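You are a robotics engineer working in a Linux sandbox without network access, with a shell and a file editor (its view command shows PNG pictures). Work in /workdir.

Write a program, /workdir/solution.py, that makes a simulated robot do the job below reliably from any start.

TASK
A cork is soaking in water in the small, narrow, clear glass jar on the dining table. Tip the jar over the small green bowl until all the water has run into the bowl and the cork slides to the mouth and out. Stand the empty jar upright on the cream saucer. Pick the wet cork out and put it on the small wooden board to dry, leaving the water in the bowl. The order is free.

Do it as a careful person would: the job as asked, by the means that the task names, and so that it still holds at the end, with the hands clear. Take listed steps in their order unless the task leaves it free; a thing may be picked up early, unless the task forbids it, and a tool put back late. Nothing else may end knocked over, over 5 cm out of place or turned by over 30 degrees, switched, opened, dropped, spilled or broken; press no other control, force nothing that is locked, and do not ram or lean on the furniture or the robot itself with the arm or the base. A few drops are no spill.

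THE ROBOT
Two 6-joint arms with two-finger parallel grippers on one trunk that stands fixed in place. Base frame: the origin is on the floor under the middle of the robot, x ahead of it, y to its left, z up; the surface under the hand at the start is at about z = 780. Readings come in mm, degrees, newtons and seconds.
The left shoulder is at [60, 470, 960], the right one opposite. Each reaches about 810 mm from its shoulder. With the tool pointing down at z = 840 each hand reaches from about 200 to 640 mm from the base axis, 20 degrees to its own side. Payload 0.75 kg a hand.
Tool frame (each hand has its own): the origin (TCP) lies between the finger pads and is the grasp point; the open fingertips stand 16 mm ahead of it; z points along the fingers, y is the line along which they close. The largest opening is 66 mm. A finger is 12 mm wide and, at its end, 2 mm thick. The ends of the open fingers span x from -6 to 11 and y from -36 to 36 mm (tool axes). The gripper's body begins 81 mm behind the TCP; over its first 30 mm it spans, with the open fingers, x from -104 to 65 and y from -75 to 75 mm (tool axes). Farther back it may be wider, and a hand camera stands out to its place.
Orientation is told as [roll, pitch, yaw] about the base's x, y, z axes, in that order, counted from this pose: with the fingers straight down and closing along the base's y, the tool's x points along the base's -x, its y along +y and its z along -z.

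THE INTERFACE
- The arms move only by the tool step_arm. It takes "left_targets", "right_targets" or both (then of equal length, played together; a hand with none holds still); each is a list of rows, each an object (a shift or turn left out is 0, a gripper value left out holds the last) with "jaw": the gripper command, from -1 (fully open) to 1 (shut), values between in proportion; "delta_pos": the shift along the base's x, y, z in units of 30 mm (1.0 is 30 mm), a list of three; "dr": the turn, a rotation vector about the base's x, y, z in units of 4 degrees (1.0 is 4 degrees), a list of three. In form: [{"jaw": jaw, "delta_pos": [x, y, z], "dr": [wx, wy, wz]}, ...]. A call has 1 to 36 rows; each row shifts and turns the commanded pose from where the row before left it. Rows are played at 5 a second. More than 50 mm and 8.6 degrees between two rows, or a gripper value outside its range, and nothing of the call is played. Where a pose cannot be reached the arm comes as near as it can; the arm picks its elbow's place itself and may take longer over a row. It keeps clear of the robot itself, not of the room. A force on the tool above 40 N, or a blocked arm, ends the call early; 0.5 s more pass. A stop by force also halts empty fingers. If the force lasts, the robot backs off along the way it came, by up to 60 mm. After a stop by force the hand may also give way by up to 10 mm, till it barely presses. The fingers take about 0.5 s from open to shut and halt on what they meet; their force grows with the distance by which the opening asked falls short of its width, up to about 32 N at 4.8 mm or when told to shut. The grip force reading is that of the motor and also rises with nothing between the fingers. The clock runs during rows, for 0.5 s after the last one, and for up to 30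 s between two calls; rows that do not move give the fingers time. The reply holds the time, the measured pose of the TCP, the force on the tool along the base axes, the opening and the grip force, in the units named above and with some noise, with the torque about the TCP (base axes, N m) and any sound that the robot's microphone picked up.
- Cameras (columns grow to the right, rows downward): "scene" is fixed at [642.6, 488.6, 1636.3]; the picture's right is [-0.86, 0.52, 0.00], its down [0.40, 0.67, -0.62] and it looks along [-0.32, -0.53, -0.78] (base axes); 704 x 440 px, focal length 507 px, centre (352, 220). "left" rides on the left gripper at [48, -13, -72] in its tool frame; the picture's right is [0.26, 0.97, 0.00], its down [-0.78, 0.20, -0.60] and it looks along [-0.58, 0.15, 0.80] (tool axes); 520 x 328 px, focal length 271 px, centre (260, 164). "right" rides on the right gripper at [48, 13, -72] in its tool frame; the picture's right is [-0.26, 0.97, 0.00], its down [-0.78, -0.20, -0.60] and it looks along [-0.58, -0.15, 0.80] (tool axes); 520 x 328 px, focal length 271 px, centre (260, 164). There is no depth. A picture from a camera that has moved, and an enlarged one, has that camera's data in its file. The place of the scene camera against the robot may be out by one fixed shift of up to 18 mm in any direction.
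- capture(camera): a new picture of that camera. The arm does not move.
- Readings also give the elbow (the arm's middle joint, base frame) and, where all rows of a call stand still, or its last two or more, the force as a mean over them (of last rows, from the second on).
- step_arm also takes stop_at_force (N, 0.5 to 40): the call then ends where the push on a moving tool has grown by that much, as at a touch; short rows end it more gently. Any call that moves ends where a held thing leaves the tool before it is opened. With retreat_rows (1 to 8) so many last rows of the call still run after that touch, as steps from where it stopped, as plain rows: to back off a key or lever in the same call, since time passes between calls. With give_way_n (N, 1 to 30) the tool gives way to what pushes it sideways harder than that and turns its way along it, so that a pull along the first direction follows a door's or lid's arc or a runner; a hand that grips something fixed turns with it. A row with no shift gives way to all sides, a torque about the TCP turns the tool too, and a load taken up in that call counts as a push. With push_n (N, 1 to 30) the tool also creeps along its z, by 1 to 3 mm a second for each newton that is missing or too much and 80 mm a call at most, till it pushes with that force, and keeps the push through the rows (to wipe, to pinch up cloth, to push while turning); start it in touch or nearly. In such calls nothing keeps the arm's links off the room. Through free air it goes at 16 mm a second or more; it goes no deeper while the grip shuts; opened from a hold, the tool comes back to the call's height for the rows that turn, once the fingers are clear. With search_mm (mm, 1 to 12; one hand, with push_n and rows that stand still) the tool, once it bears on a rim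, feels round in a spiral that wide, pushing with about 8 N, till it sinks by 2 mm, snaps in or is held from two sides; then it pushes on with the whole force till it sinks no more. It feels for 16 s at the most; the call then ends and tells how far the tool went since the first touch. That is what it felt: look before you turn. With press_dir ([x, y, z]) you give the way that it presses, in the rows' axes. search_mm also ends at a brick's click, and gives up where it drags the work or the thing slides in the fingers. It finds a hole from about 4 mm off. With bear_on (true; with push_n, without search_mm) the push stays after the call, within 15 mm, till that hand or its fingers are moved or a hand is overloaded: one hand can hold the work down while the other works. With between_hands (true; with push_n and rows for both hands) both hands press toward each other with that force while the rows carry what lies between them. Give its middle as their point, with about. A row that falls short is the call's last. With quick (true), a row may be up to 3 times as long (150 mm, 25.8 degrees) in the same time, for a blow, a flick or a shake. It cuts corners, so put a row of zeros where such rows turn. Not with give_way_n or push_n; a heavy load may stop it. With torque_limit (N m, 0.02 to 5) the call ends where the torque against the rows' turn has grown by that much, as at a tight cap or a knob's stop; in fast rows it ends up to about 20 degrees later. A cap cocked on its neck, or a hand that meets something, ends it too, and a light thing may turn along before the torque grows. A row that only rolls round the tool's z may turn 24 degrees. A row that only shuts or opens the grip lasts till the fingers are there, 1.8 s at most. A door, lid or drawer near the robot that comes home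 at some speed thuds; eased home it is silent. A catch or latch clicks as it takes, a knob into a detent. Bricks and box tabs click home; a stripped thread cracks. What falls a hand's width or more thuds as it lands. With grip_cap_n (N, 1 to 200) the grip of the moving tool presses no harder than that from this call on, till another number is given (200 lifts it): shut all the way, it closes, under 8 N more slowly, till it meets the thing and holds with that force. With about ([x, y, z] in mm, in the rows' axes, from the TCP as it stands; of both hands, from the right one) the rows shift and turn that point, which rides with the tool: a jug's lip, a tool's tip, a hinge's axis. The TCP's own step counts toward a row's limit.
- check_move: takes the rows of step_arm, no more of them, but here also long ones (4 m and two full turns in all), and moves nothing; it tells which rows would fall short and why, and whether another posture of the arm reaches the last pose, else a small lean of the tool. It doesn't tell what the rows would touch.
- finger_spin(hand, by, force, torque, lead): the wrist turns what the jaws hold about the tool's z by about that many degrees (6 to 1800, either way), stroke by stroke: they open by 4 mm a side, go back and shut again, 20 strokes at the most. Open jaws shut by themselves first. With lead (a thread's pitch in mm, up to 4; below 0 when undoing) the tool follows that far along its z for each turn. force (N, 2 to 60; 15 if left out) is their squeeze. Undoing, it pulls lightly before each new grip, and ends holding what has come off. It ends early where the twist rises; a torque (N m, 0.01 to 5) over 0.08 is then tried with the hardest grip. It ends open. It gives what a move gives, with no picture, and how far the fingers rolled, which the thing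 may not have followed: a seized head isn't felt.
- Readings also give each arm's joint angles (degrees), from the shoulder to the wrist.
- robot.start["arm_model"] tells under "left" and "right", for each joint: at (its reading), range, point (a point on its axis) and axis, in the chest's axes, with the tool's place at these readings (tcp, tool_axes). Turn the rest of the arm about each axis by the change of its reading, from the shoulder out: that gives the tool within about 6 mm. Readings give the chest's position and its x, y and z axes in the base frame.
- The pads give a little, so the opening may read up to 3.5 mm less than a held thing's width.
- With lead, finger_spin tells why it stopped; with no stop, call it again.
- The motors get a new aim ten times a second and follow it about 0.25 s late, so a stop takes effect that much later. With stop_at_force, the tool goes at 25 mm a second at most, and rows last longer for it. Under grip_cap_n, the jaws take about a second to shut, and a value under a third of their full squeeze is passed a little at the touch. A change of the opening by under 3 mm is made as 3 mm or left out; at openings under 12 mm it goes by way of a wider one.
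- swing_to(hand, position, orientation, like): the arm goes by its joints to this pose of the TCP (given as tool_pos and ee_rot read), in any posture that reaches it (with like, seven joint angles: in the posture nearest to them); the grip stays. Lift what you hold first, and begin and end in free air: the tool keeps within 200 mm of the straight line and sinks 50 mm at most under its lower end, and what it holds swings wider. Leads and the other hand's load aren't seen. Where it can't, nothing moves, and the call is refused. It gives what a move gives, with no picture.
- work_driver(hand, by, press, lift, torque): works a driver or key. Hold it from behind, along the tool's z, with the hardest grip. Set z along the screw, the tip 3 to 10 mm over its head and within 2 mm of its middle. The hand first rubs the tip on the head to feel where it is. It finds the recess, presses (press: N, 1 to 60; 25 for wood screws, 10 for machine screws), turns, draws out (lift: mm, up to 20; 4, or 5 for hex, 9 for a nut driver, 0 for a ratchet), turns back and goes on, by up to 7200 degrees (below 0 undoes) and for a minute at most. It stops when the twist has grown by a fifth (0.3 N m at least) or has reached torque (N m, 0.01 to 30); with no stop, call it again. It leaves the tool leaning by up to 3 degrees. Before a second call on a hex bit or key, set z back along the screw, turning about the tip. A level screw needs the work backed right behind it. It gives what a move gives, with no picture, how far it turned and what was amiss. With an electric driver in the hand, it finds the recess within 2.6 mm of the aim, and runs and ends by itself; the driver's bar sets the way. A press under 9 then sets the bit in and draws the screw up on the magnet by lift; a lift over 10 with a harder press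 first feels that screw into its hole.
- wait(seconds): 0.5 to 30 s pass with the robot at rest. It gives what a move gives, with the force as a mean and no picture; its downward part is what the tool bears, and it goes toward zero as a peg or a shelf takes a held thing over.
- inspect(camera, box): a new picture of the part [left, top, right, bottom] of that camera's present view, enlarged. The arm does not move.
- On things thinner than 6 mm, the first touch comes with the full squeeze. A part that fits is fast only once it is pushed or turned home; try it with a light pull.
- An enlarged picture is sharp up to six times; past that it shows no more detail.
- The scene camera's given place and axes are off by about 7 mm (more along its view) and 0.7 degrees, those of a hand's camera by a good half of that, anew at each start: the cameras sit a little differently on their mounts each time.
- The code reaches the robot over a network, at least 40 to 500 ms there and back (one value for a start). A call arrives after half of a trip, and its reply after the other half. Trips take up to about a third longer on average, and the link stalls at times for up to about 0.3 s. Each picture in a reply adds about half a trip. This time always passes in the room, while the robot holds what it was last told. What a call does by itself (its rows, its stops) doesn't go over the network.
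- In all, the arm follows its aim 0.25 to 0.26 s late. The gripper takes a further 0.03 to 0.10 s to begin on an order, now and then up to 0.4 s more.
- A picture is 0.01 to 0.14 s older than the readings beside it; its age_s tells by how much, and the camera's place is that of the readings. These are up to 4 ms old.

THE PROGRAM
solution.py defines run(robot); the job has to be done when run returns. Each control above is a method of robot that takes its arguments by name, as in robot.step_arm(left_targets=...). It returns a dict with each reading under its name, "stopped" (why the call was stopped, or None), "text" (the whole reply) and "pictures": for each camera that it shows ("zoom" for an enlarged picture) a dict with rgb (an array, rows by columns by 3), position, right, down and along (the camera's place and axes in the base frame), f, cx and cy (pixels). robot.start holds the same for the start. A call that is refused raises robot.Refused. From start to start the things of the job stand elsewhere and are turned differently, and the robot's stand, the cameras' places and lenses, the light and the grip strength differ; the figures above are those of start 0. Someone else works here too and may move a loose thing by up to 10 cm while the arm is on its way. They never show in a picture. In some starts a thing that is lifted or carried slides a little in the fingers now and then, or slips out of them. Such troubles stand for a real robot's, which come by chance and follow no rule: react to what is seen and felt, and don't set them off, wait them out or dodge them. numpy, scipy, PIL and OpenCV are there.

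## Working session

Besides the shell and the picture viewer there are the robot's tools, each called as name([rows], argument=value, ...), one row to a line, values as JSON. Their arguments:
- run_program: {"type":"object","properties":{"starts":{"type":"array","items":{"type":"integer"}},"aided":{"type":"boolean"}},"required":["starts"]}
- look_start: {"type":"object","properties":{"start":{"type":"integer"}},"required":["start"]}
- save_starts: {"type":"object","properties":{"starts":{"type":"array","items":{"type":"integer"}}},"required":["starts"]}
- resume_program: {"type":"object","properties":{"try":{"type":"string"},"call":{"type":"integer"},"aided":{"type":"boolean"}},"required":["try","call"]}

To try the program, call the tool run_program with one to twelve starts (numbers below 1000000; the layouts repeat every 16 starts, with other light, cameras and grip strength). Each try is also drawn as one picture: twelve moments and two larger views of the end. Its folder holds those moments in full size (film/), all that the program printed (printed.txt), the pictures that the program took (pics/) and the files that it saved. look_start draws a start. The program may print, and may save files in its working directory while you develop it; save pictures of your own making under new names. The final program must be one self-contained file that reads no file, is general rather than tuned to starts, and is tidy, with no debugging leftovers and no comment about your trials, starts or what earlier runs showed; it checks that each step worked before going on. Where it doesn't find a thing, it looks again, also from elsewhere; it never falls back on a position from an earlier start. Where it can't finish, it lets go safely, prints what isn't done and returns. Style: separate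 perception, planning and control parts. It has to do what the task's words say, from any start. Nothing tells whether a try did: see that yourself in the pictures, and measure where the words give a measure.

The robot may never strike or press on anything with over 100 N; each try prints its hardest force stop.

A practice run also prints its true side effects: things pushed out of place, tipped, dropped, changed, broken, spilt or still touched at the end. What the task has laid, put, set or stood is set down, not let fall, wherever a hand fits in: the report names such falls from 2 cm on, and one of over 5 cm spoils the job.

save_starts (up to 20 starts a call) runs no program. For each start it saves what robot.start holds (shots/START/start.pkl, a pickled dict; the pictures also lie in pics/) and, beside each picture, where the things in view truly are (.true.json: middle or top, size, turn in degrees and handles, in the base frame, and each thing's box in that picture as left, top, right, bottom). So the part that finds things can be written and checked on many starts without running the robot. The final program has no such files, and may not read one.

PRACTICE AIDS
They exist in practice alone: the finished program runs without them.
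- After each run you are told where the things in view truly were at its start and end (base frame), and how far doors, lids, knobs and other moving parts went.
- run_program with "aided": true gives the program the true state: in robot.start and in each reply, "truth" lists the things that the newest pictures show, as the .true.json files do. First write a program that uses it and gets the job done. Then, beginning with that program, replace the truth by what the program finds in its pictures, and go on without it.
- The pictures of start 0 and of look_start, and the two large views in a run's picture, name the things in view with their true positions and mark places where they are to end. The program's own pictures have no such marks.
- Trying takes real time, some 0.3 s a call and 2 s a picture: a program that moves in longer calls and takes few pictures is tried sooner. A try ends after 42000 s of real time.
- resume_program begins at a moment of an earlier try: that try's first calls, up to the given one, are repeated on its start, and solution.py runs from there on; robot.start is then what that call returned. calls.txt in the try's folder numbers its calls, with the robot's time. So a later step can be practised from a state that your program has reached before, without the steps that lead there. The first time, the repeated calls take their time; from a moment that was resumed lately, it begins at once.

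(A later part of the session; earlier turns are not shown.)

```bash
cd /workdir && cat src/e_job.py
```

```text
# ======================================================================== the job

LOOKOUT_HEIGHT = 200.0
FIRST_LIFT = 30.0  # enough to clear the table and the saucer's rim
MOST_SLIDE, MOST_REGRIPS = 13.0, 4  # of the jar in the fingers
MOST_DRIFT = 12.0  # of the cork while the fingers come down around it
LAST_DIPS = (6.0, -5.0, -12.0)  # each further pour ends steeper


class Hand:
    """What both hands' steps share. Each step looks before it acts, checks the outcome and can be begun again."""
    bend = opening = rest_height = None

    def __init__(self, arm, scene):
        self.arm, self.scene = arm, scene

    def pose_over(self, place, height):
        raise NotImplementedError

    def go(self, position, axes):
        self.arm.travel(position, axes, self.bend, self.scene)

    def lookouts(self, shape, near, height):
        """Places and heights to look from: over the place, where the scene camera points to, then all around."""
        yield near, height
        if height < LOOKOUT_HEIGHT - 30:
            yield near, LOOKOUT_HEIGHT
        if shape in self.scene.things:
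            picture = self.arm.robot.capture(camera="scene")["pictures"]["scene"]
            seen = self.scene.survey(self.scene.view(picture), shape)
            if seen.sure:
                yield seen.place, LOOKOUT_HEIGHT
        for radius in (90, 220):
            for heading in range(0, 360, 60):
                place = near + radius * level(heading)
                if place[0] > TABLE_EDGE_X:
                    yield place, LOOKOUT_HEIGHT

    def seek(self, shape, near, first_height):
        for place, height in self.lookouts(shape, near, first_height):
            pose = self.pose_over(place, height)
            if self.arm.kin.slack(*pose, self.bend) > 0:
                self.go(*pose)
                seen = find(self.arm.view(), shape, place, MOVED_AT_MOST, self.scene.has_room)
                if seen.sure:
                    return seen
        raise Trouble(f"the {shape.name} was not found")

    def approach(self, shape, near, heights):
        """Come down over a thing, looking at each height, and start over if it has moved."""
        for _ in range(4):
            seen = self.seek(shape, at_height(near, TABLE_Z), heights[0])
            for height in heights[1:]:
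                self.arm.move(*self.pose_over(seen.place, height))
                closer = find(self.arm.view(), shape, seen.place, MOVED_AT_MOST)
                if not closer.sure or apart(closer.place, seen.place) > 25:
                    near = closer.place if closer.sure else seen.place
                    break
                seen = closer
            else:
                return seen
        raise Trouble(f"the {shape.name} could not be kept in sight")

    def visit(self, shape, heights):
        """Approach the bowl, the saucer or the board, and note where it is."""
        self.scene.note(self.approach(shape, self.scene[shape].place, heights))
        return self.scene[shape]

    def put_back(self, slide=0.0):
        """Set down what the hand holds where it was taken."""
        position, axes = self.arm.taken_at
        self.go(at_height(position, max(self.arm.position[2], position[2] + FIRST_LIFT)), axes)
        self.arm.set_down(position + slide * UP, axes, self.opening)

    def clear(self):
        """Take the hand out of the way, empty."""
        arm = self.arm
        if arm.holding:
            self.put_back()
        arm.let_go(self.opening)
        rest = at_height(arm.kin.shoulder + 440 * level(-12 * arm.kin.mirror), TABLE_Z)
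        self.go(*self.pose_over(rest, self.rest_height))


class JarHand(Hand):
    bend, opening, rest_height = JAR_BEND, FULL_OPENING, 200.0

    def __init__(self, arm, scene):
        super().__init__(arm, scene)
        self.pours = self.regrips = 0

    def pose_over(self, place, height):
        return upright_jar_pose(self.arm.kin, place, height, self.scene)

    def check_hold(self, view):
        """A jar that has slid far down in the fingers is put back, to be gripped anew."""
        slide = held_jar_slide(view)
        if slide > MOST_SLIDE and self.regrips < MOST_REGRIPS:
            self.regrips += 1
            self.put_back(slide)
            raise Trouble("the jar slid in the fingers")

    def hold_jar(self):
        arm = self.arm
        if not arm.holding:
            arm.let_go(self.opening)
            near = arm.last_held_at
            if near is None:
                near = (self.visit(BOWL, (150,)).place + self.scene[SAUCER].place) / 2
            on_saucer = apart(near, self.scene[SAUCER].place) < SAUCER_RADIUS
            jar = self.approach(JAR_ON_SAUCER if on_saucer else JAR, near, (180, 105, 60))
            arm.descend(*self.pose_over(jar.place, 0))
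            arm.grip(jar, 2 * JAR_RADIUS, 30)
            arm.rise(arm.position[2] + FIRST_LIFT)
            self.check_hold(arm.view())
        arm.rise(arm.taken_at[0][2] + FIRST_LIFT)

    def face_bowl(self, last_dip):
        """Bring the jar beside the bowl, see that the bowl is where it was, and give the path for the pour."""
        for _ in range(4):
            before = self.scene[BOWL].place
            self.go(*pour_path(self.arm.kin, self.scene, last_dip)[0])
            view = self.arm.view()
            self.check_hold(view)
            bowl = find(view, BOWL, before, MOVED_AT_MOST)
            if not bowl.sure:
                self.visit(BOWL, (120,))
            else:
                self.scene.note(bowl)
            if apart(self.scene[BOWL].place, before) < 20:
                return pour_path(self.arm.kin, self.scene, last_dip)
        raise Trouble("the bowl could not be kept in sight")

    def cork_in_jar(self):
        """Look through the jar with the saucer behind it."""
        self.visit(SAUCER, (50,))
        view = self.arm.view()
        return share(view, cork_field, held_jar(JAR_RADIUS - 5, 5, 40) @ self.arm.axes.T + view.pivot) > 0.18

    def empty_jar(self):
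        self.hold_jar()
        while not self.pours or self.cork_in_jar():
            if self.pours == len(LAST_DIPS):
                raise Trouble("the cork does not leave the jar")
            path = self.face_bowl(LAST_DIPS[self.pours])
            self.go(*path[0])
            self.arm.follow(path + path[-1:] * 9)
            self.pours += 1
            self.arm.follow([(position + 6 * UP, axes) for position, axes in path[:14:-2] + path[14::-1]])

    def stand_jar(self):
        self.hold_jar()
        floor = self.visit(SAUCER, (50, 45)).place + SAUCER_FLOOR * UP
        self.arm.set_down(*self.pose_over(floor, 0), self.opening)
        jar = find(self.arm.view(), JAR_ON_SAUCER, floor, 40)
        if not jar.sure or apart(jar.place, floor) > 25:
            raise Trouble("the jar is not seen standing in the middle of the saucer")
        self.scene.note(jar)


class CorkHand(Hand):
    bend, opening, rest_height = CORK_BEND, CORK_OPENING, 260.0

    def __init__(self, arm, scene):
        super().__init__(arm, scene)
        self.grip_height = None

    def pose_over(self, place, height):
        """A held cork keeps the orientation in which it lay, and is carried low: look from farther back."""
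        if self.arm.holding:
            return overhead_pose(self.arm.kin, place, height, self.arm.taken_at[1], 70.0)
        return overhead_pose(self.arm.kin, place, height)

    def cork_in_bowl(self):
        """Glare on the water may hide the cork, so a second look is taken from another side."""
        arm = self.arm
        floor = at_height(self.visit(BOWL, (190, 125)).place, CORK_IN_BOWL.ground_z)
        cork = find(arm.view(), CORK_IN_BOWL, floor, 50)
        if not cork.sure:
            axes = steep_axes(arm.kin, floor, arm.kin.bearing(floor) - 60)
            arm.move(*overhead_pose(arm.kin, floor, 120, axes))
            cork = find(arm.view(), CORK_IN_BOWL, floor, 50)
        return cork

    def cork_on_board(self):
        board = self.visit(BOARD, (190,))
        top = at_height(board.place, CORK_ON_BOARD.ground_z)
        return find(self.arm.view().limited_to(board), CORK_ON_BOARD, top, 70)

    def locate_cork(self):
        """In the bowl, else on the board, else on the cloth around where it was lost."""
        on_board, in_bowl = self.cork_on_board(), self.cork_in_bowl()
        if in_bowl.sure or on_board.sure:
            return in_bowl if in_bowl.sure else on_board
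        near = self.scene[BOWL].place if self.arm.last_held_at is None else self.arm.last_held_at
        return self.seek(CORK_ON_CLOTH, at_height(near, TABLE_Z), LOOKOUT_HEIGHT)

    def take(self, cork):
        """Turn the hand to the cork and look twice more. Narrow the fingers around it, and see that it stays."""
        arm, ground_z = self.arm, cork.shape.ground_z
        axes = cork_axes(arm.kin, cork, arm.kin.bearing(cork.place))
        for height in (80, 33):
            foot = at_height(cork.place, ground_z)
            arm.move(*overhead_pose(arm.kin, foot, cork.height + height, axes))
            shape = cork.shape if height > 50 else replace(cork.shape, bodies=(cork.body,))
            closer = find(arm.view(), shape, foot, 40)
            if not closer.sure or apart(closer.place, cork.place) > 25:
                raise Trouble("the cork could not be kept in sight")
            cork = replace(closer, shape=cork.shape)
            axes = cork_axes(arm.kin, cork, heading_of(-axes[:, 0]))
            arm.open(self.opening)
        point, way = cork_grip_point(cork, axes, self.scene[BOWL]), axes[:, 2]
        arm.descend(point - 20 * way, axes, way)
        arm.touch_down(point[2] + 8, way)
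        arm.open(SNUG_OPENING)
        arm.touch_down(point[2], way)
        last = find(arm.view(), cork.shape, at_height(cork.place, ground_z), 40)
        if last.sure and apart(last.place, cork.place) > MOST_DRIFT:
            raise Trouble("the cork moved from between the fingers")
        arm.grip(cork, 2 * CORK_RADIUS, 15)
        self.grip_height = arm.position[2] - ground_z

    def dry_cork(self):
        arm = self.arm
        if not arm.holding:
            arm.let_go(self.opening)
            arm.open()
            self.take(self.locate_cork())
        arm.rise(TABLE_Z + 105)
        top = at_height(self.visit(BOARD, (100,)).place, CORK_ON_BOARD.ground_z)
        arm.set_down(top + self.grip_height * UP, arm.taken_at[1], self.opening)
        arm.open()
        if not self.cork_on_board().sure:
            raise Trouble("the cork is not seen on the board")


def attempt(step, tries):
    """Tells whether the step worked in that many tries."""
    for _ in range(tries):
        try:
            step()
            return True
        except Trouble as trouble:
            print(f"Trouble: {trouble}.")
    return False


def run(robot):
    arms = Arm(robot, "left"), Arm(robot, "right")
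    scene = Scene(robot.start["pictures"]["scene"], [arm.camera.first_view for arm in arms])
    left, right = JarHand(arms[0], scene), CorkHand(arms[1], scene)
    attempt(right.clear, 2)
    done = {"pour the water and the cork into the bowl": attempt(left.empty_jar, 9),
            "stand the jar on the saucer": attempt(left.stand_jar, 5),
            "clear the left hand": attempt(left.clear, 2),
            "put the cork on the board": left.pours > 0 and attempt(right.dry_cork, 9),
            "clear the right hand": attempt(right.clear, 2)}
    for step, worked in done.items():
        print(f"{'Done' if worked else 'NOT DONE'}: {step}.")
```

```bash
cd /workdir && cat src/b_see.py
```

```text
# ======================================================================== perception

@dataclass
class View:
    """A picture with its camera. A hand camera's view may lean about the pivot, the TCP."""
    rgb: np.ndarray
    position: np.ndarray
    axes: np.ndarray
    focal: float
    centre: np.ndarray
    free: np.ndarray
    pivot: np.ndarray = None

    @staticmethod
    def of(picture, gains=NEUTRAL_GAINS):
        rgb = np.asarray(picture["rgb"], np.float32) * gains
        u, _, v = np.linalg.svd(np.array([picture["right"], picture["down"], picture["along"]], float))
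        return View(rgb, np.array(picture["position"], float), u @ v, picture["f"],
                    np.array([picture["cx"], picture["cy"]]) - 0.5, np.ones(rgb.shape[:2], bool))

    def depth(self, points):
        return (points - self.position) @ self.axes[2]

    def project(self, points):
        local = (points - self.position) @ self.axes.T
        return local[..., :2] / np.maximum(local[..., 2:], 1.0) * self.focal + self.centre

    def scale(self, point):
        """Pixels for each mm at that point."""
        return self.focal / max(self.depth(point), 30.0)

    def leaned(self, lean):
        if self.pivot is None:
            return self
        rotation = turn_by([lean[0], lean[1], 0.0])
        return replace(self, position=self.pivot + rotation @ (self.position - self.pivot),
                       axes=self.axes @ rotation.T)

    def shows(self, pixels):
        height, width = self.free.shape
        inside = ((pixels > 2) & (pixels < [width - 3, height - 3])).all(-1)
        return inside & lookup(self.free, pixels)

    def cover(self, points):
        """The mask of the pixels within the convex outline of the points."""
        mask = np.zeros(self.free.shape, np.uint8)
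        pixels = np.clip(self.project(points), -1e4, 1e4).round().astype(np.int32)
        return cv2.fillConvexPoly(mask, cv2.convexHull(pixels), 1) > 0

    def limited_to(self, thing):
        within = self.leaned(thing.lean).cover(thing.points()).astype(np.uint8)
        return replace(self, free=self.free & (cv2.erode(within, np.ones((13, 13), np.uint8)) > 0))


def lookup(image, pixels):
    index = np.clip(pixels + 0.5, 0, [image.shape[1] - 1, image.shape[0] - 1]).astype(np.int32)
    return image[index[..., 1], index[..., 0]]


def interpolate(image, pixels):
    return cv2.remap(image, pixels.astype(np.float32), None, cv2.INTER_LINEAR, borderMode=cv2.BORDER_REPLICATE)


def blurred(image, sigma):
    return cv2.GaussianBlur(image, (0, 0), sigma)


def wider_than(image, width):
    """The image without its bright parts that are narrower than that many pixels."""
    disc = cv2.getStructuringElement(cv2.MORPH_ELLIPSE, (2 * int(width / 2) + 1,) * 2)
    return cv2.morphologyEx(image, cv2.MORPH_OPEN, disc)


def tints(view):
    """Log ratios of red and of blue to green, which hardly depend on the lighting."""
    log = np.log(blurred(view.rgb, 0.8) + 4)
    return log[..., 0] - log[..., 1], log[..., 2] - log[..., 1]


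def white_balance(picture):
    """Gains for a camera's colours that give the cloth's beige stripes their usual tints, if enough of them show."""
    view = View.of(picture)
    red, blue = tints(view)
    least, most = cv2.erode(red, np.ones((11, 11))), cv2.dilate(red, np.ones((5, 5)))
    beige = (least < np.minimum(red - 0.2, 0)) & (most < red + 0.03) & (blue < -0.1) & (view.rgb[..., 1] > 50)
    if beige.sum() < 2000:
        return NEUTRAL_GAINS
    return np.exp([0.15 - np.median(red[beige]), 0.0, -0.245 - np.median(blue[beige])], dtype=np.float32)


# Each field is high on its thing and falls by about 1 or more across the thing's outline.

def green_field(view, near):
    red, blue = tints(view)
    return ramp(-blue, 0.42, 0.66) * ramp(-red, -0.2, -0.05)


def cream_field(view, near):
    return np.log(blurred(view.rgb[..., 2], 0.7) + 10) / 0.4


def plank_field(view, near):
    """Redder than the cloth, without its stripes, and less red than the table."""
    red, _ = tints(view)
    unstriped = wider_than(red, 44 * view.scale(near))
    return (ramp(red, 0.19, 0.29) + ramp(unstriped, 0.08, 0.22)) / 2 * (1 - ramp(red, 0.45, 0.56))


def terracotta_field(view, near):
    return tints(view)[0] / 0.3


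def cork_field(view, near):
    """Warmer than the water and the saucer, and not as green as the bowl."""
    red, blue = tints(view)
    return ramp(red, -0.1, 0.1) * ramp(red - blue, 0.25, 0.65)


def stray_cork_field(view, near):
    """Redder than the cloth, wider than its fringes and narrower than the board."""
    reddish, scale = ramp(tints(view)[0], 0.19, 0.29), view.scale(near)
    return np.maximum(wider_than(reddish, 8 * scale) - wider_than(np.maximum(reddish, ~view.free), 40 * scale), 0)


def finger_field(view):
    """The fingers are darker or greyer than what lies behind them."""
    red, blue = tints(view)
    return np.clip(blue - red / 2, -0.35, 0.0) / 0.25 - np.log(blurred(view.rgb.mean(2), 0.7) + 40) / 0.5


def glass_field(view, near):
    """Dimming, in the mix of colours that best cancels the cloth's pattern around the place."""
    rgb = blurred(view.rgb, 0.8)
    around = view.cover(near + rings([(110, 0)], 12)) & view.free
    if around.sum() < 200:
        around = view.free
    slopes = np.vstack([cv2.Sobel(rgb, -1, dx, 1 - dx)[around][::3] for dx in (0, 1)]).astype(float)
    colour = np.median(rgb[around][::3], axis=0)
    weight = np.ones(len(slopes))
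    for _ in range(3):
        mix = np.linalg.solve((slopes * weight[:, None]).T @ slopes + np.eye(3), colour)
        mix /= mix @ colour
        left_over = np.abs(slopes @ mix)
        weight = 1 / (1 + (left_over / (3 * np.median(left_over) + 1e-9)) ** 2)
    return -np.log(np.maximum(rgb @ mix.astype(np.float32), 0.15)) / 0.1


@dataclass(frozen=True, eq=False)
class Shape:
    """Convex bodies about a thing's foot, one for each way it may look.

    The margin is the width compared across the outline. The doubts tell how far a fit may
    change the thing's height and the view's lean. The berth is kept when passing the thing.
    """
    name: str
    bodies: tuple
    field: object
    margin: float
    least_score: float
    yaws: tuple = (0.0,)
    height_doubt: float = 8.0
    lean_doubt: float = 2.5
    berth: float = 15.0
    ground_z: float = TABLE_Z
    support: "Shape" = None


JAR_BODY = rings([(JAR_RADIUS - 1, 0), (JAR_RADIUS, 3), (JAR_RADIUS, JAR_HEIGHT)])
BOWL_BODY = rings([(BOWL_RADIUS, BOWL_HEIGHT - 1), (68, 45), (59, 25), (43, 8), (30, 0)]) * [1.02, 0.97, 1]
BREAD_BOWL_BODY = rings([(140, 108), (138, 100), (112, 35), (85, 0)])
SAUCER_BODY = rings([(SAUCER_RADIUS, SAUCER_HEIGHT - 1), (45, 0)])
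BOARD_BODY = lattice([-0.5, 0.5], [-0.5, 0.5], [0.1, 0.9]) * [*BOARD_SIDES, BOARD_HEIGHT]
STANDING_CORK = rings([(CORK_RADIUS, 0), (CORK_RADIUS, CORK_LENGTH - 1)], 24)
CORK_TOP = STANDING_CORK[24:]
LYING_CORK = (STANDING_CORK - CORK_LENGTH / 2 * UP)[:, ::-1] + CORK_RADIUS * UP
LEANING_CORK = (STANDING_CORK - CORK_LENGTH / 2 * UP) @ turn("y", 58).T + (CORK_RADIUS + 9) * UP

JAR = Shape("jar", (JAR_BODY,), glass_field, 1.5, 0.6)
BOWL = Shape("bowl", (BOWL_BODY,), green_field, 5.0, 0.35, (0, 60, 120), lean_doubt=0.2)
BREAD_BOWL = Shape("bread bowl", (BREAD_BOWL_BODY,), terracotta_field, 10.0, 0.4, berth=30.0)
SAUCER = Shape("saucer", (SAUCER_BODY,), cream_field, 5.0, 0.5)
JAR_ON_SAUCER = replace(JAR, least_score=0.45, support=SAUCER)
BOARD = Shape("board", (BOARD_BODY,), plank_field, 8.0, 0.4, tuple(range(0, 180, 10)), lean_doubt=4.0)
CORK_ON_CLOTH = Shape("cork", (LYING_CORK, STANDING_CORK), stray_cork_field, 2.5, 0.45,
                      tuple(range(0, 360, 15)), height_doubt=0.3, lean_doubt=0.05)
CORK_IN_BOWL = replace(CORK_ON_CLOTH, bodies=(LYING_CORK, STANDING_CORK, LEANING_CORK), field=cork_field,
                       least_score=0.5, height_doubt=5.0, ground_z=TABLE_Z + BOWL_FLOOR)
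CORK_ON_BOARD = replace(CORK_ON_CLOTH, bodies=(LYING_CORK, STANDING_CORK, CORK_TOP), field=cream_field,
                        least_score=0.5, ground_z=TABLE_Z + BOARD_HEIGHT)


@dataclass
class Sighting:
    """Where a thing's foot is, how well its outline matched, and how the view had to lean."""
    shape: Shape
    body: np.ndarray
    place: np.ndarray
    yaw: float = 0.0
    score: float = -1.0
    lean: tuple = (0.0, 0.0)

    @property
    def sure(self):
        return self.score >= self.shape.least_score

    @property
    def radius(self):
        return apart(self.body, 0 * UP).max()

    @property
    def height(self):
        return self.body[:, 2].max()

    def points(self):
        return self.body @ turn("z", self.yaw).T + self.place


def outline(view, points, count):
    """Evenly spread points on the outline of a convex body, with their outward image normals."""
    pixels = view.project(points)
    hull = cv2.convexHull(pixels.astype(np.float32), returnPoints=False)[:, 0]
    after = np.roll(hull, -1)
    edges = pixels[after] - pixels[hull]
    lengths = np.linalg.norm(edges, axis=1) + 1e-9
    ends = np.cumsum(lengths)
    along = (np.arange(count) + 0.5) / count * ends[-1]
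    edge = np.searchsorted(ends, along)
    share = ((ends[edge] - along) / lengths[edge])[:, None]
    normals = edges[edge][:, ::-1] * [1, -1] / lengths[edge][:, None]
    return points[hull[edge]] * share + points[after[edge]] * (1 - share), normals


def match(view, field, pixels, normals, margin):
    """The mean drop of the field across the visible part of an outline, from -1 to 1."""
    inner, outer = pixels - margin * normals, pixels + margin * normals
    seen = view.shows(pixels)
    drop = np.clip(lookup(field, inner) - lookup(field, outer), -1, 1)
    return (drop * seen).sum(-1) / np.maximum(seen.sum(-1), 0.55 * seen.shape[-1])


def search(view, field, shape, body, near, radius, has_room):
    """The best matching place and yaw on a grid around a place."""
    step = max(shape.margin, 0.7 / view.scale(near))
    cell = np.arange(-5.5, 6) * step
    offsets = lattice(cell, cell, [0])
    cells = np.arange(-np.ceil(radius / step / 12), np.ceil(radius / step / 12) + 1) * 12 * step
    margin = max(1.5, shape.margin * view.scale(near))
    field = blurred(field, margin / 3)
    best = Sighting(shape, body, near)
    for yaw in shape.yaws if np.ptp(body[:, 0]) > np.ptp(body[:, 1]) + 1 else (0.0,):
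        turned = body @ turn("z", yaw).T
        for middle in near + lattice(cells, cells, [0]):
            within = (apart(middle + offsets, near) <= radius) & has_room(shape, middle + offsets)
            if not within.any() or view.depth(middle + turned).min() < 20:
                continue
            points, normals = outline(view, middle + turned, 48)
            scores = match(view, field, view.project(points + offsets[within, None]), normals, margin)
            if scores.max() > best.score:
                best = Sighting(shape, body, middle + offsets[within][scores.argmax()], yaw, scores.max())
    return best


def edges_near(view, field, pixels, normals, reach):
    """Along each normal, the steepest drop of the field: its pixel, and a weight from 0 to 1."""
    steps = np.linspace(-reach, reach, 2 * int(2 * reach) + 1)
    profiles = interpolate(field, pixels[:, None] + steps[:, None] * normals[:, None])
    drops = -np.gradient(cv2.GaussianBlur(profiles, (9, 1), 1.5), steps, axis=1)
    pick = (np.minimum(drops, 1.0) * (1 - 0.5 * (steps / reach) ** 2) + 0.01 * drops).argmax(1)
    found = pixels + steps[pick, None] * normals
    return found, ramp(drops[np.arange(len(pick)), pick], 0.02, 0.2) * view.shows(found) * view.shows(pixels)


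def refine(view, field, guess):
    """Fit place, yaw and the view's lean to the edges along the outline."""
    shape = guess.shape
    start = np.r_[guess.place, guess.yaw, guess.lean]
    doubt = np.array([30, 30, 0.3 if view.pivot is None else shape.height_doubt, 40, *[shape.lean_doubt] * 2])
    margin = max(1.5, shape.margin * view.scale(guess.place))
    state = start
    for reach in (2 * margin + 3, margin + 2, margin / 2 + 2, 2.5):
        leaned, rotation = view.leaned(state[4:]), turn("z", state[3])
        points, normals = outline(leaned, guess.body @ rotation.T + state[:3], 120)
        found, weight = edges_near(view, field, leaned.project(points), normals, reach)
        body = (points - state[:3]) @ rotation

        def misfit(x):
            pixels = view.leaned(x[4:]).project(body @ turn("z", x[3]).T + x[:3])
            miss = ((pixels - found) * normals).sum(1) / (reach / 3)
            return np.r_[weight * miss / np.sqrt(1 + miss ** 2) * 0.8, (x - start) / doubt]

        state = least_squares(misfit, state, x_scale=doubt, max_nfev=12).x
    fitted = replace(guess, place=state[:3], yaw=state[3], lean=state[4:])
    leaned = view.leaned(fitted.lean)
    points, normals = outline(leaned, fitted.points(), 120)
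    return replace(fitted, score=match(view, field, leaned.project(points), normals, margin))


def find(view, shape, near, radius, has_room=lambda shape, places: True):
    """The best sighting of the shape within the radius, whatever its score."""
    if shape.support:
        view = view.limited_to(find(view, shape.support, at_height(near, TABLE_Z), radius + SAUCER_RADIUS))
    if shape.field is glass_field:
        view = replace(view, free=view.free & (tints(view)[0] < 0.4) & (green_field(view, near) < 0.5))
    field = shape.field(view, near).astype(np.float32)
    guesses = [search(view, field, shape, body, near, radius, has_room) for body in shape.bodies]
    return max((refine(view, field, guess) if guess.score > 0 else guess for guess in guesses),
               key=lambda seen: seen.score)


def share(view, field, points):
    """Of the visible pixels within the points' outline, the part where a field is high."""
    within = view.cover(points) & view.free
    return (field(view, points.mean(0))[within] > 0.6).sum() / max(within.sum(), 1)


def held_jar_slide(view):
    """How far the upright jar has plainly slid down in the fingers."""
    foot = view.pivot - JAR_GRIP_HEIGHT * UP
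    jar = max((find(view, JAR, foot - slide * UP, 12) for slide in range(-12, 40, 4)), key=lambda seen: seen.score)
    return foot[2] - jar.place[2] if jar.score > 0.75 else 0.0


class Scene:
    """Where the things stand: roughly by the scene camera, then better by the hands' cameras."""

    def __init__(self, picture, hand_views):
        """What the scene camera shows only faintly is confirmed or corrected by the hands' first views."""
        self.gains, self.shift, self.things = white_balance(picture), np.zeros(3), {}
        for shape in (BOWL, SAUCER, BOARD, BREAD_BOWL):
            seen = self.survey(self.view(picture), shape)
            if seen.score < PLAIN_SCORE:
                best = max(seen, *(self.survey(view, shape) for view in hand_views), key=lambda other: other.score)
                seen = replace(seen, score=best.score) if apart(best.place, seen.place) < MOVED_AT_MOST else best
            if seen.sure or shape is not BREAD_BOWL:
                self.things[shape] = seen

    def __getitem__(self, shape):
        return self.things[shape]

    def __iter__(self):
        return iter(self.things.values())

    def view(self, picture):
        view = View.of(picture, self.gains)
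        return replace(view, position=view.position + self.shift)

    def survey(self, view, shape):
        """The things of the job are within reach. The bread bowl matters as far as it is near the bowl."""
        return find(view, shape, self[BOWL].place if shape is BREAD_BOWL else WORK_AREA, WORK_RADIUS, self.has_room)

    def has_room(self, shape, places):
        """Tells for each place whether the shape could stand there: on the table, and not within another thing."""
        radius = apart(shape.bodies[0], 0 * UP).max()
        room = places[:, 0] > TABLE_EDGE_X + radius / 2
        for thing in self:
            if thing.shape not in (shape, shape.support) and shape is not thing.shape.support:
                half_width = np.ptp(thing.body[:, :2], axis=0).min() / 2
                room &= apart(places, thing.place) > max(radius, half_width) + min(radius, half_width) / 3
        return room

    def note(self, seen):
        """Take a hand's sighting. The first one tells by how much the scene camera is out."""
        if not self.shift.any() and seen.shape in self.things:
            error = (seen.place - self[seen.shape].place) * [1, 1, 0]
            self.shift = error * (np.linalg.norm(error) < SCENE_ERROR)
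            self.things = {thing.shape: replace(thing, place=thing.place + self.shift) for thing in self}
        self.things[seen.shape] = seen


# One finger's visible edge in tool axes, y counted from its pad: back, tip, tip, back.
FINGER_EDGE = np.array([[25.1, 28.8, -57.0], [11.3, -0.2, 11.9], [1.4, -0.4, 11.2], [-23.2, 6.4, -57.0]])


def finger_edges(opening):
    edge = FINGER_EDGE + [0, opening / 2, 0]
    return [edge * [1, side, 1] for side in (-1, 1)]


def without_fingers(view, axes, opening):
    """The mask of the pixels that the fingers do not hide."""
    hidden = np.zeros(view.free.shape, np.uint8)
    for edge in finger_edges(opening):
        far_corner = np.array([edge[3, 0], 3 * edge[0, 1], edge[3, 2]])
        hidden |= view.cover(np.vstack([edge, far_corner]) @ axes.T + view.pivot)
    return cv2.dilate(hidden, np.ones((13, 13), np.uint8)) == 0


def mount_shift(view, field, axes, opening):
    """How far the camera truly sits from its given place, in tool axes."""
    points, tangents = [], []
    for side, edge in zip((1, -1), finger_edges(opening)):
        for start, end, first, last in ((1, 0, 0.02, 0.3), (1, 2, 0.15, 0.85), (2, 3, 0.02, 0.3)):
            points.append(edge[start] + np.linspace(first, last, 14)[:, None] * (edge[end] - edge[start]))
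            tangents.append(np.tile((edge[end] - edge[start]) * side * np.sign(end - start), (14, 1)))
    points = np.vstack(points) @ axes.T + view.pivot
    tangents = view.project(points + 0.01 * np.vstack(tangents) @ axes.T) - view.project(points)
    normals = tangents[:, ::-1] * [1, -1] / np.linalg.norm(tangents, axis=1)[:, None]
    across = np.arange(-10.0, 10.1, 1.0)
    shifts = lattice(across, across, np.arange(-21.0, 21.1, 1.5)) @ view.axes
    shift = shifts[match(view, blurred(field, 1.0), view.project(points - shifts[:, None]), normals, 3.0).argmax()]
    for reach in (5.0, 3.0):
        found, weight = edges_near(view, field, view.project(points - shift), normals, reach)
        shift = least_squares(lambda x: weight * ((view.project(points - x) - found) * normals).sum(1),
                              shift, loss="cauchy").x
    return axes.T @ shift


class HandCamera:
    """Turns a hand's pictures into views. The open fingers in them tell how the camera sits on its mount."""

    def __init__(self, picture, position, axes, opening):
        view = View.of(picture)
        self.place, self.axes = axes.T @ (view.position - position), view.axes @ axes
        self.gains, self.shift, self.finger_fields = NEUTRAL_GAINS, np.zeros(3), []
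        self.first_view = self.view(picture, opening)

    def view(self, picture, opening):
        if self.gains is NEUTRAL_GAINS:
            self.gains = white_balance(picture)
        view = View.of(picture, self.gains)
        axes = view.axes.T @ self.axes
        view.pivot = view.position - axes @ self.place
        if opening > FULL_OPENING - 2 and len(self.finger_fields) < 6:
            self.finger_fields.append(finger_field(view))
            self.shift = mount_shift(view, np.mean(self.finger_fields, axis=0), axes, FULL_OPENING)
        view.position = view.position + axes @ self.shift
        view.free = without_fingers(view, axes, opening)
        return view
```

```bash
cd /workdir && cat src/d_control.py dev/z_gen.py dev/z_log.py dev/an_far.py
```

```text
# ======================================================================== control

JOINT_PLAY = np.array([0.07, 1.0, 0.36, 0.0, 0.0, 0.0])  # how far friction keeps each joint short of its aim
SINKING_FRICTION, TOUCH = 6.0, 2.5  # N: the push read while sinking freely, and what a touch adds to it
MOST_LAG = 14.0  # a hand that stays this far above its aim rests on something


class Arm:
    """One arm with its gripper and camera.

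    Each joint is aimed past its goal: by its play in the way it is going, to overcome friction,
    and by a trim that is learned from where the last free move ended.
    """

    def __init__(self, robot, side):
        self.robot, self.side = robot, side
        self.kin = Kinematics(robot.start, side)
        self.read(robot.start)
        self.aim = self.goal = self.pose
        self.way, self.trim = np.zeros(6), np.zeros(6)
        self.jaw = -1.0
        self.held_width = self.load = self.taken_at = self.last_held_at = None
        self.camera = HandCamera(robot.start["pictures"][side], self.position, self.axes, self.opening)

    @property
    def pose(self):
        return self.position, self.axes

    @property
    def joints(self):
        return self.kin.joints(*self.pose, self.bend)

    @property
    def holding(self):
        return self.held_width is not None

    def read(self, reply):
        self.position = np.array(reply[f"{self.side}_tool_pos"], float)
        self.axes = turn("xyz", reply[f"{self.side}_ee_rot"]) @ FINGERS_DOWN
        self.opening = reply[f"{self.side}_gripper_width"]
        self.push = reply[f"{self.side}_wrist_force"][2]
        self.bend = 1 if reply[f"{self.side}_joint angles"][5] >= 0 else -1

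    def view(self):
        return self.camera.view(self.robot.capture(camera=self.side)["pictures"][self.side], self.opening)

    # ---------------------------------------------------------------- moving

    def rows_along(self, postures):
        rows, passed = [], self.joints
        for joints in postures:
            moving = np.abs(joints - passed) > 0.1
            self.way = np.where(moving, np.sign(joints - passed), self.way)
            passed = np.where(moving, joints, passed)
            aim = self.kin.pose(joints + self.trim + self.way * JOINT_PLAY)
            shift, twist = aim[0] - self.aim[0], turn_between(self.aim[1], aim[1])
            count = 1 + int(max(np.linalg.norm(shift) / 49, np.linalg.norm(twist) / 8.5))
            rows += [{"jaw": self.jaw, "delta_pos": list(shift / count / 30), "dr": list(twist / count / 4)}] * count
            self.aim = aim
        return rows + [{"jaw": self.jaw}]

    def play(self, rows, **options):
        """Tells whether all the rows were played."""
        for first in range(0, len(rows), 36):
            reply = self.robot.step_arm(**{f"{self.side}_targets": rows[first:first + 36]}, **options)
            self.read(reply)
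            if reply["stopped"]:
                self.aim = self.pose
                self.read(self.robot.step_arm(**{f"{self.side}_targets": [{"jaw": self.jaw}] * 5}))
            if self.holding:
                self.last_held_at = self.position
                if self.opening < self.held_width - 6:
                    self.held_width = None
                    raise Trouble(f"the {self.side} hand lost its hold")
            if reply["stopped"]:
                return False
        return True

    def follow(self, poses, in_free_air=True):
        """Tells whether the arm got through. In free air a stop is put down to friction, and it goes on slowly."""
        if min(self.kin.slack(*pose, self.bend) for pose in poses) < -1:
            raise Trouble(f"the {self.side} arm cannot reach that far")
        postures = [self.kin.joints(*pose, self.bend) for pose in poses]
        self.goal = poses[-1]
        for slowness in (1, 2, 3) if in_free_air else (1,):
            if self.play(self.rows_along(self.kin.paced([self.joints] + postures, slowness))):
                self.trim += np.clip(postures[-1] - self.joints, -2, 2) * in_free_air
                return True
            postures = postures[np.linalg.norm(np.array(postures) - self.joints, axis=1).argmin():]
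        if in_free_air:
            raise Trouble(f"the {self.side} arm is blocked")
        return False

    def move(self, position, axes, speed=28.0):
        self.follow(straight(self.pose, (position, axes), speed))

    def rise(self, z):
        if self.position[2] < z - 8:
            self.move(drawn_in(self.kin, at_height(self.position, z), self.axes, 10.0), self.axes, 16.0)

    def travel(self, position, axes, bend, things):
        """Go to a pose clear of the things, by way of the joints if the wrist has to bend the other way."""
        if bend != self.bend:
            self.rise(TABLE_Z + 240)
            self.swing(at_height(position, max(position[2], TABLE_Z + 240)), axes, bend)
        self.rise(position[2] - 50)
        if np.linalg.norm(position - self.position) + angle_between(self.axes, axes) > 12:
            points = np.vstack([hand_points(self.opening)] + [self.load] * self.holding)
            self.follow(route(self.kin, self.pose, (position, axes), points, things, 16.0 if self.holding else 28.0))

    def swing(self, position, axes, bend):
        joints, before = self.kin.joints(position, axes, bend), self.joints
        angles = Rotation.from_matrix(axes @ FINGERS_DOWN).as_euler("xyz", degrees=True)
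        try:
            reply = self.robot.swing_to(hand=self.side, position=list(position), orientation=list(angles),
                                        like=list(np.insert(joints, 2, 0.0)))
        except self.robot.Refused as refusal:
            raise Trouble(f"the {self.side} arm cannot swing there ({refusal})") from refusal
        self.read(reply)
        if reply["stopped"] or self.bend != bend:
            self.aim = self.pose
            raise Trouble(f"the {self.side} arm did not finish its swing")
        self.aim = self.goal = position, axes
        self.way = np.sign(joints - before)
        self.trim = joints - self.joints - self.way * JOINT_PLAY

    def descend(self, position, axes, way=-UP):
        """Line up over the goal, then go straight down to it that way."""
        for _ in range(3):
            ahead = position - self.position
            if np.linalg.norm(np.cross(ahead, way)) < 2.5 and angle_between(self.axes, axes) < 3:
                break
            self.move(position - way * max(0.0, ahead @ way - 3), axes)
        if not self.follow(straight(self.pose, (position, axes), 9.0), in_free_air=False):
            raise Trouble(f"the {self.side} hand met something on its way down")

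    def touch_down(self, lowest_z, way=-UP):
        """Tells whether the hand, sinking in short steps, met a push beyond its friction. If so, it eases off."""
        position, axes = self.goal
        pushes = [self.push]
        while self.position[2] > lowest_z + 1.5:
            step = way / -way[2] * min(4.0, self.position[2] - lowest_z)
            through = self.follow([(position + step / 2, axes), (position + step, axes)], in_free_air=False)
            position = position + step
            lag, friction = self.position[2] - position[2], max(SINKING_FRICTION, np.median(pushes))
            if not through or lag > MOST_LAG or lag > 2 and self.push > friction + TOUCH:
                self.follow([(position + lag * way / way[2], axes)], in_free_air=False)
                return True
            pushes.append(self.push)
        return False

    # ---------------------------------------------------------------- the gripper

    def open(self, opening=FULL_OPENING):
        self.held_width, jaw = None, 1 - 2 * opening / FULL_OPENING
        if jaw != self.jaw:
            self.jaw = jaw
            self.play([{"jaw": jaw}] * 3)

    def grip(self, thing, width, force):
        """Shut the fingers on a thing of that width."""
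        self.jaw = 1.0
        self.play([{"jaw": self.jaw}] * 3, grip_cap_n=force)
        if not width - 8 < self.opening < width + 4:
            raise Trouble(f"the {self.side} hand missed its grip")
        self.held_width, self.taken_at = self.opening, self.pose
        self.load = (thing.points() - self.position) @ self.axes

    def let_go(self, opening):
        """Open if shut, and draw the fingers out backward and up."""
        if self.jaw == 1.0:
            self.open(opening)
        if self.position[2] < TABLE_Z + 120:
            self.move(self.position - 45 * self.axes[:, 2] + 15 * UP, self.axes, 12.0)
        self.rise(TABLE_Z + 170)

    def set_down(self, position, axes, opening):
        """Lower what is held till it rests, which should be near that pose, and let go."""
        self.descend(at_height(position, min(self.position[2], position[2] + 18)), axes)
        if not self.touch_down(position[2] - 25):
            raise Trouble(f"nothing was felt under the {self.side} hand")
        self.let_go(opening)

# ---------------- data generation: the jar held at known pivots
def gen(robot):
    arms = Arm(robot, "left"), Arm(robot, "right")
    scene = Scene(robot.start["pictures"]["scene"], [arm.camera.first_view for arm in arms])
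    left, right = JarHand(arms[0], scene), CorkHand(arms[1], scene); arm = left.arm; kin = arm.kin
    DATA = []; rng = np.random.default_rng(int(abs(robot.start['left_tool_pos'][1]) * 10))
    def true(): return [t for t in [x for x in LOG if x[0] == 'call' and any(t['name'] == 'glass jar' for t in x[4].get('truth', []))][-1][4]['truth'] if t['name'] == 'glass jar'][0]
    def rec(kind, a, delta, h):
        v = a.view(); DATA.append((kind, delta, h, pack(v), arm.pose, a.pose, true())); print('REC', kind, delta, h, true()['tilt'])
    def looks(delta, h):
        left.go(*pour_path(kin, scene, 6)[0]); rec('own', arm, delta, h)
        rk = right.arm.kin; place = at_height(arm.position, TABLE_Z)
        right.go(*overhead_pose(rk, place - 170 * level(rk.bearing(place)), 190)); rec('side', right.arm, delta, h)
        left.go(*left.pose_over(scene[SAUCER].place, 50)); rec('saucer', arm, delta, h)
    try:
        right.clear(); attempt(left.empty_jar, 5); looks(0, 65); left.stand_jar()
        for delta in rng.permutation([-10, 15, 28, 40]):
            h = rng.uniform(78, 84) if delta < 0 else rng.uniform(62, 86)
            jar = left.approach(JAR_ON_SAUCER, scene[SAUCER].place, (105, 60))
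            swerve = heading_of(arm.axes[:, 2]) - kin.bearing(jar.place); axes = jar_axes(kin, jar.place, swerve, JAR_DIP + delta)
            arm.move(jar.place + (h + 60) * UP, axes); arm.descend(jar.place + h * UP, axes); arm.grip(jar, 52, 30); arm.rise(arm.position[2] + 50)
            looks(delta, h)
            floor = scene[SAUCER].place + SAUCER_FLOOR * UP
            arm.move(floor + (h + 40) * UP, axes); arm.set_down(floor + h * UP, axes, 66); print('SET', true())
    finally:
        pickle.dump(DATA, open('data.pkl', 'wb'))
_run = gen


# ---------------- development logging
import pickle, time, traceback
np.set_printoptions(suppress=True, linewidth=220, precision=1)
LOG = []
_print = print
LINES = []
def print(*a):
    line = ' '.join(str(x) for x in a); LINES.append(line)
    if line.startswith(('Trouble', 'NOT DONE', 'Traceback')): _print('#%d' % PX.n, line)
_run, _find, _follow, _share, _view = run, find, Arm.follow, share, Arm.view
class Proxy:
    def __init__(s, robot): s.r = robot; s.start = robot.start; s.Refused = robot.Refused; s.n = 0; s.clock = 0
    def __getattr__(s, name):
        def call(**kw):
            r = getattr(s.r, name)(**kw); s.n += 1; s.clock = r.get('clock', s.clock)
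            LOG.append(('call', s.n, name, kw, {k: v for k, v in r.items() if k != 'pictures'}))
            extra = [l for l in r['text'].split('\n') if l and 'clock' in r and not l.startswith(('left_', 'right_', 'chest', 'clock', 'truth')) and 'allow a turn' not in l and 'stops so far' not in l]
            if extra or r['stopped']: print('   TEXT', r['stopped'], extra)
            if 'truth' in r:
                for t in r['truth']:
                    if 'foot_top_z' in t:
                        now = (np.array(t['centre']), t.get('tilt')); old = TRUE.get(t['name'])
                        if old is None or np.linalg.norm(now[0] - old[0]) > 1.9 or abs(now[1] - old[1]) > 2:
                            if t['name'] in ('glass jar', 'cork', 'bowl', 'saucer', 'wooden board') or old: print('      true', t['name'], now[0], 'tilt', now[1], 'yaw', t['yaw'])
                            TRUE[t['name']] = now
            if name == 'step_arm' and len({tuple(x) for x in kw.get('left_targets', kw.get('right_targets'))}) == 1:
                side = 'left' if 'left_targets' in kw else 'right'; print('#%d jaw' % s.n, r[side + '_gripper_width'], r[side + '_grip_force'], r[side + '_tool_pos'])
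            return r
        return call
TRUE = {}
def find(view, shape, near, radius, *a, **k):
    t = time.process_time(); s = _find(view, shape, near, radius, *a, **k); full = shape if any(v is shape for v in globals().values()) else [v for v in globals().values() if isinstance(v, Shape) and v.field is shape.field and v.name == shape.name and v.least_score == shape.least_score and any(b is s.body for b in v.bodies)][-1]; bi = [i for i, b in enumerate(full.bodies) if b is s.body][0]
    print('#%d   find %s %.2f' % (PX.n, shape.name, s.score), 'b%d' % bi, s.place, 'yaw %.0f' % s.yaw, 'lean', np.array(s.lean), 'moved', s.place - near, '%.2fs' % (time.process_time() - t))
    LOG.append(('find', PX.n, [n for n, v in globals().items() if v is full][0], pack(view) if view.pivot is None else None, (near, radius, (), {}), (s.place, s.yaw, s.score, s.lean, bi)))
    return s
def pack(view): return dict(view.__dict__, rgb=view.rgb.astype(np.float16), free=np.packbits(view.free))
def share(view, field, points):
    x = _share(view, field, points); print('#%d   share %s %.3f' % (PX.n, field.__name__, x))
    LOG.append(('share', PX.n, field.__name__, points, x)); return x
def follow(s, poses, in_free_air=True):
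    q0 = s.kin.joints(*s.pose, s.bend); trim = s.trim.copy(); way = s.way.copy()
    try: return _follow(s, poses, in_free_air)
    finally:
        q = s.kin.joints(*s.pose, s.bend); qd = s.kin.joints(*poses[-1], s.bend); r = [x for x in LOG if x[0] == 'call'][-1][4]
        LOG.append(('move', PX.n, s.side, q0, qd, q, s.kin.joints(*s.aim, s.bend), way, s.way.copy(), trim, in_free_air))
        print('#%d %s t=%.1f n=%d' % (PX.n, s.side[0], PX.clock, len(poses)), poses[-1][0], 'err', s.position - poses[-1][0], 'dq', q - qd, 'way', ''.join('-0+'[int(w) + 1] for w in s.way), 'F', r.get(s.side + '_wrist_force'), 'w', s.opening)
def view(s):
    old = s.camera.shift; v = _view(s)
    if np.linalg.norm(s.camera.shift - old) > .5: print('      mount', s.side, s.camera.shift)
    LOG.append(('view', PX.n, s.side, pack(v), s.pose, s.opening, s.holding))
    return v
Arm.follow, Arm.view = follow, view
def run(robot):
    global PX
    PX = Proxy(robot); LOG.append(('start', robot.start))
    for t in robot.start.get('truth', []):
        if t['name'] in ('glass jar', 'cork', 'bowl', 'saucer', 'wooden board'): TRUE[t['name']] = (np.array(t['centre']), t['tilt']); print('      true', t['name'], t['centre'])
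    try: _run(PX)
    except Exception: print(traceback.format_exc())
    finally: pickle.dump(LOG, open('log.pkl', 'wb')); open('log.txt', 'w').write('\n'.join(LINES) + '\n')
from replay import *
def last_bowl(d):
    LOG=pickle.load(open(f'../runs/{d}/log.pkl','rb')); st=LOG[0][1]; T={t['name']:at_height(t['centre'],781) for t in st['truth']}; b=None
    for x in LOG:
        if x[0]=='find' and x[2]=='BOWL' and x[3] is None: b=x[5][0]
        if x[0]=='move' and x[2]=='left' and abs(x[4][5]-x[3][5])>100: break
    return st,T,b
def pose(kin,scene,swerve,roll,dips,most):
    bowl=scene[BOWL]; dip=np.interp(roll,*dips)
    axes = jar_axes(kin, bowl.place, swerve, dip, roll)
    jar_up = axes @ JAR_IN_HAND[2]
    tilt = np.arccos(min(1.0, jar_up[2]))
    flow = level(heading_of(jar_axes(kin, bowl.place, swerve, dip, max(roll, 60)) @ JAR_IN_HAND[2]))
    lip = (JAR_HEIGHT - JAR_GRIP_HEIGHT) * jar_up + JAR_RADIUS * (flow * np.cos(tilt) - UP * np.sin(tilt))
    beside = bowl.place - STAND_OFF * level(heading_of(axes[:, 2]) - 50)
    over = drawn_in(kin, bowl.place - LIP_SETBACK * flow - lip + 90 * UP, axes, most)
    position = at_height(beside + (over - beside) * ramp(np.degrees(tilt), 10, 68), TABLE_Z + JAR_GRIP_HEIGHT + STAND_OFF_HEIGHT)
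    points = np.vstack([hand_points(2 * JAR_RADIUS), held_jar()]) @ axes.T + position
    position=position + max(0.0, CLEARANCE + 4 - headroom(points, scene)) * UP
    return position,axes,np.degrees(tilt),position+lip-bowl.place
if __name__=='__main__':
  np.set_printoptions(precision=0)
  for d in ('028_start1020','018_start444','015_start408'):
    st,T,b=last_bowl(d); kin=Kinematics(st,'left'); print(d,'bowl seen',b,'true',T['bowl'],apart(b,kin.shoulder))
    sc=Scene.__new__(Scene); sc.things={sh:Sighting(sh,sh.bodies[0],p) for sh,p in ((BOWL,b),(SAUCER,T['saucer']),(BOARD,T['wooden board']),(BREAD_BOWL,T['saucer']+[334,-254,0]+b-T['bowl']))}
    rolls=np.arange(40,176,15)
    for sw in (12,20,30):
      for dips,most in ((([60,175],[35,6]),12),(([60,175],[35,6]),30),(([20,80,175],[35,18,6]),15),(([20,80,175],[35,10,6]),15)):
        P=[pose(kin,sc,sw,r,dips,most) for r in rolls]
        print(' sw',sw,dips[1],most,'\n    tilt',np.array([p[2] for p in P]),'spare',np.array([kin.spare_reach(*p[:2]) for p in P]),'\n    lipz',np.array([p[3][2] for p in P]),'off',np.array([np.linalg.norm(p[3][:2]) for p in P]),'q5',np.array([kin.joints(*p[:2],-1)[4] for p in P]))
```

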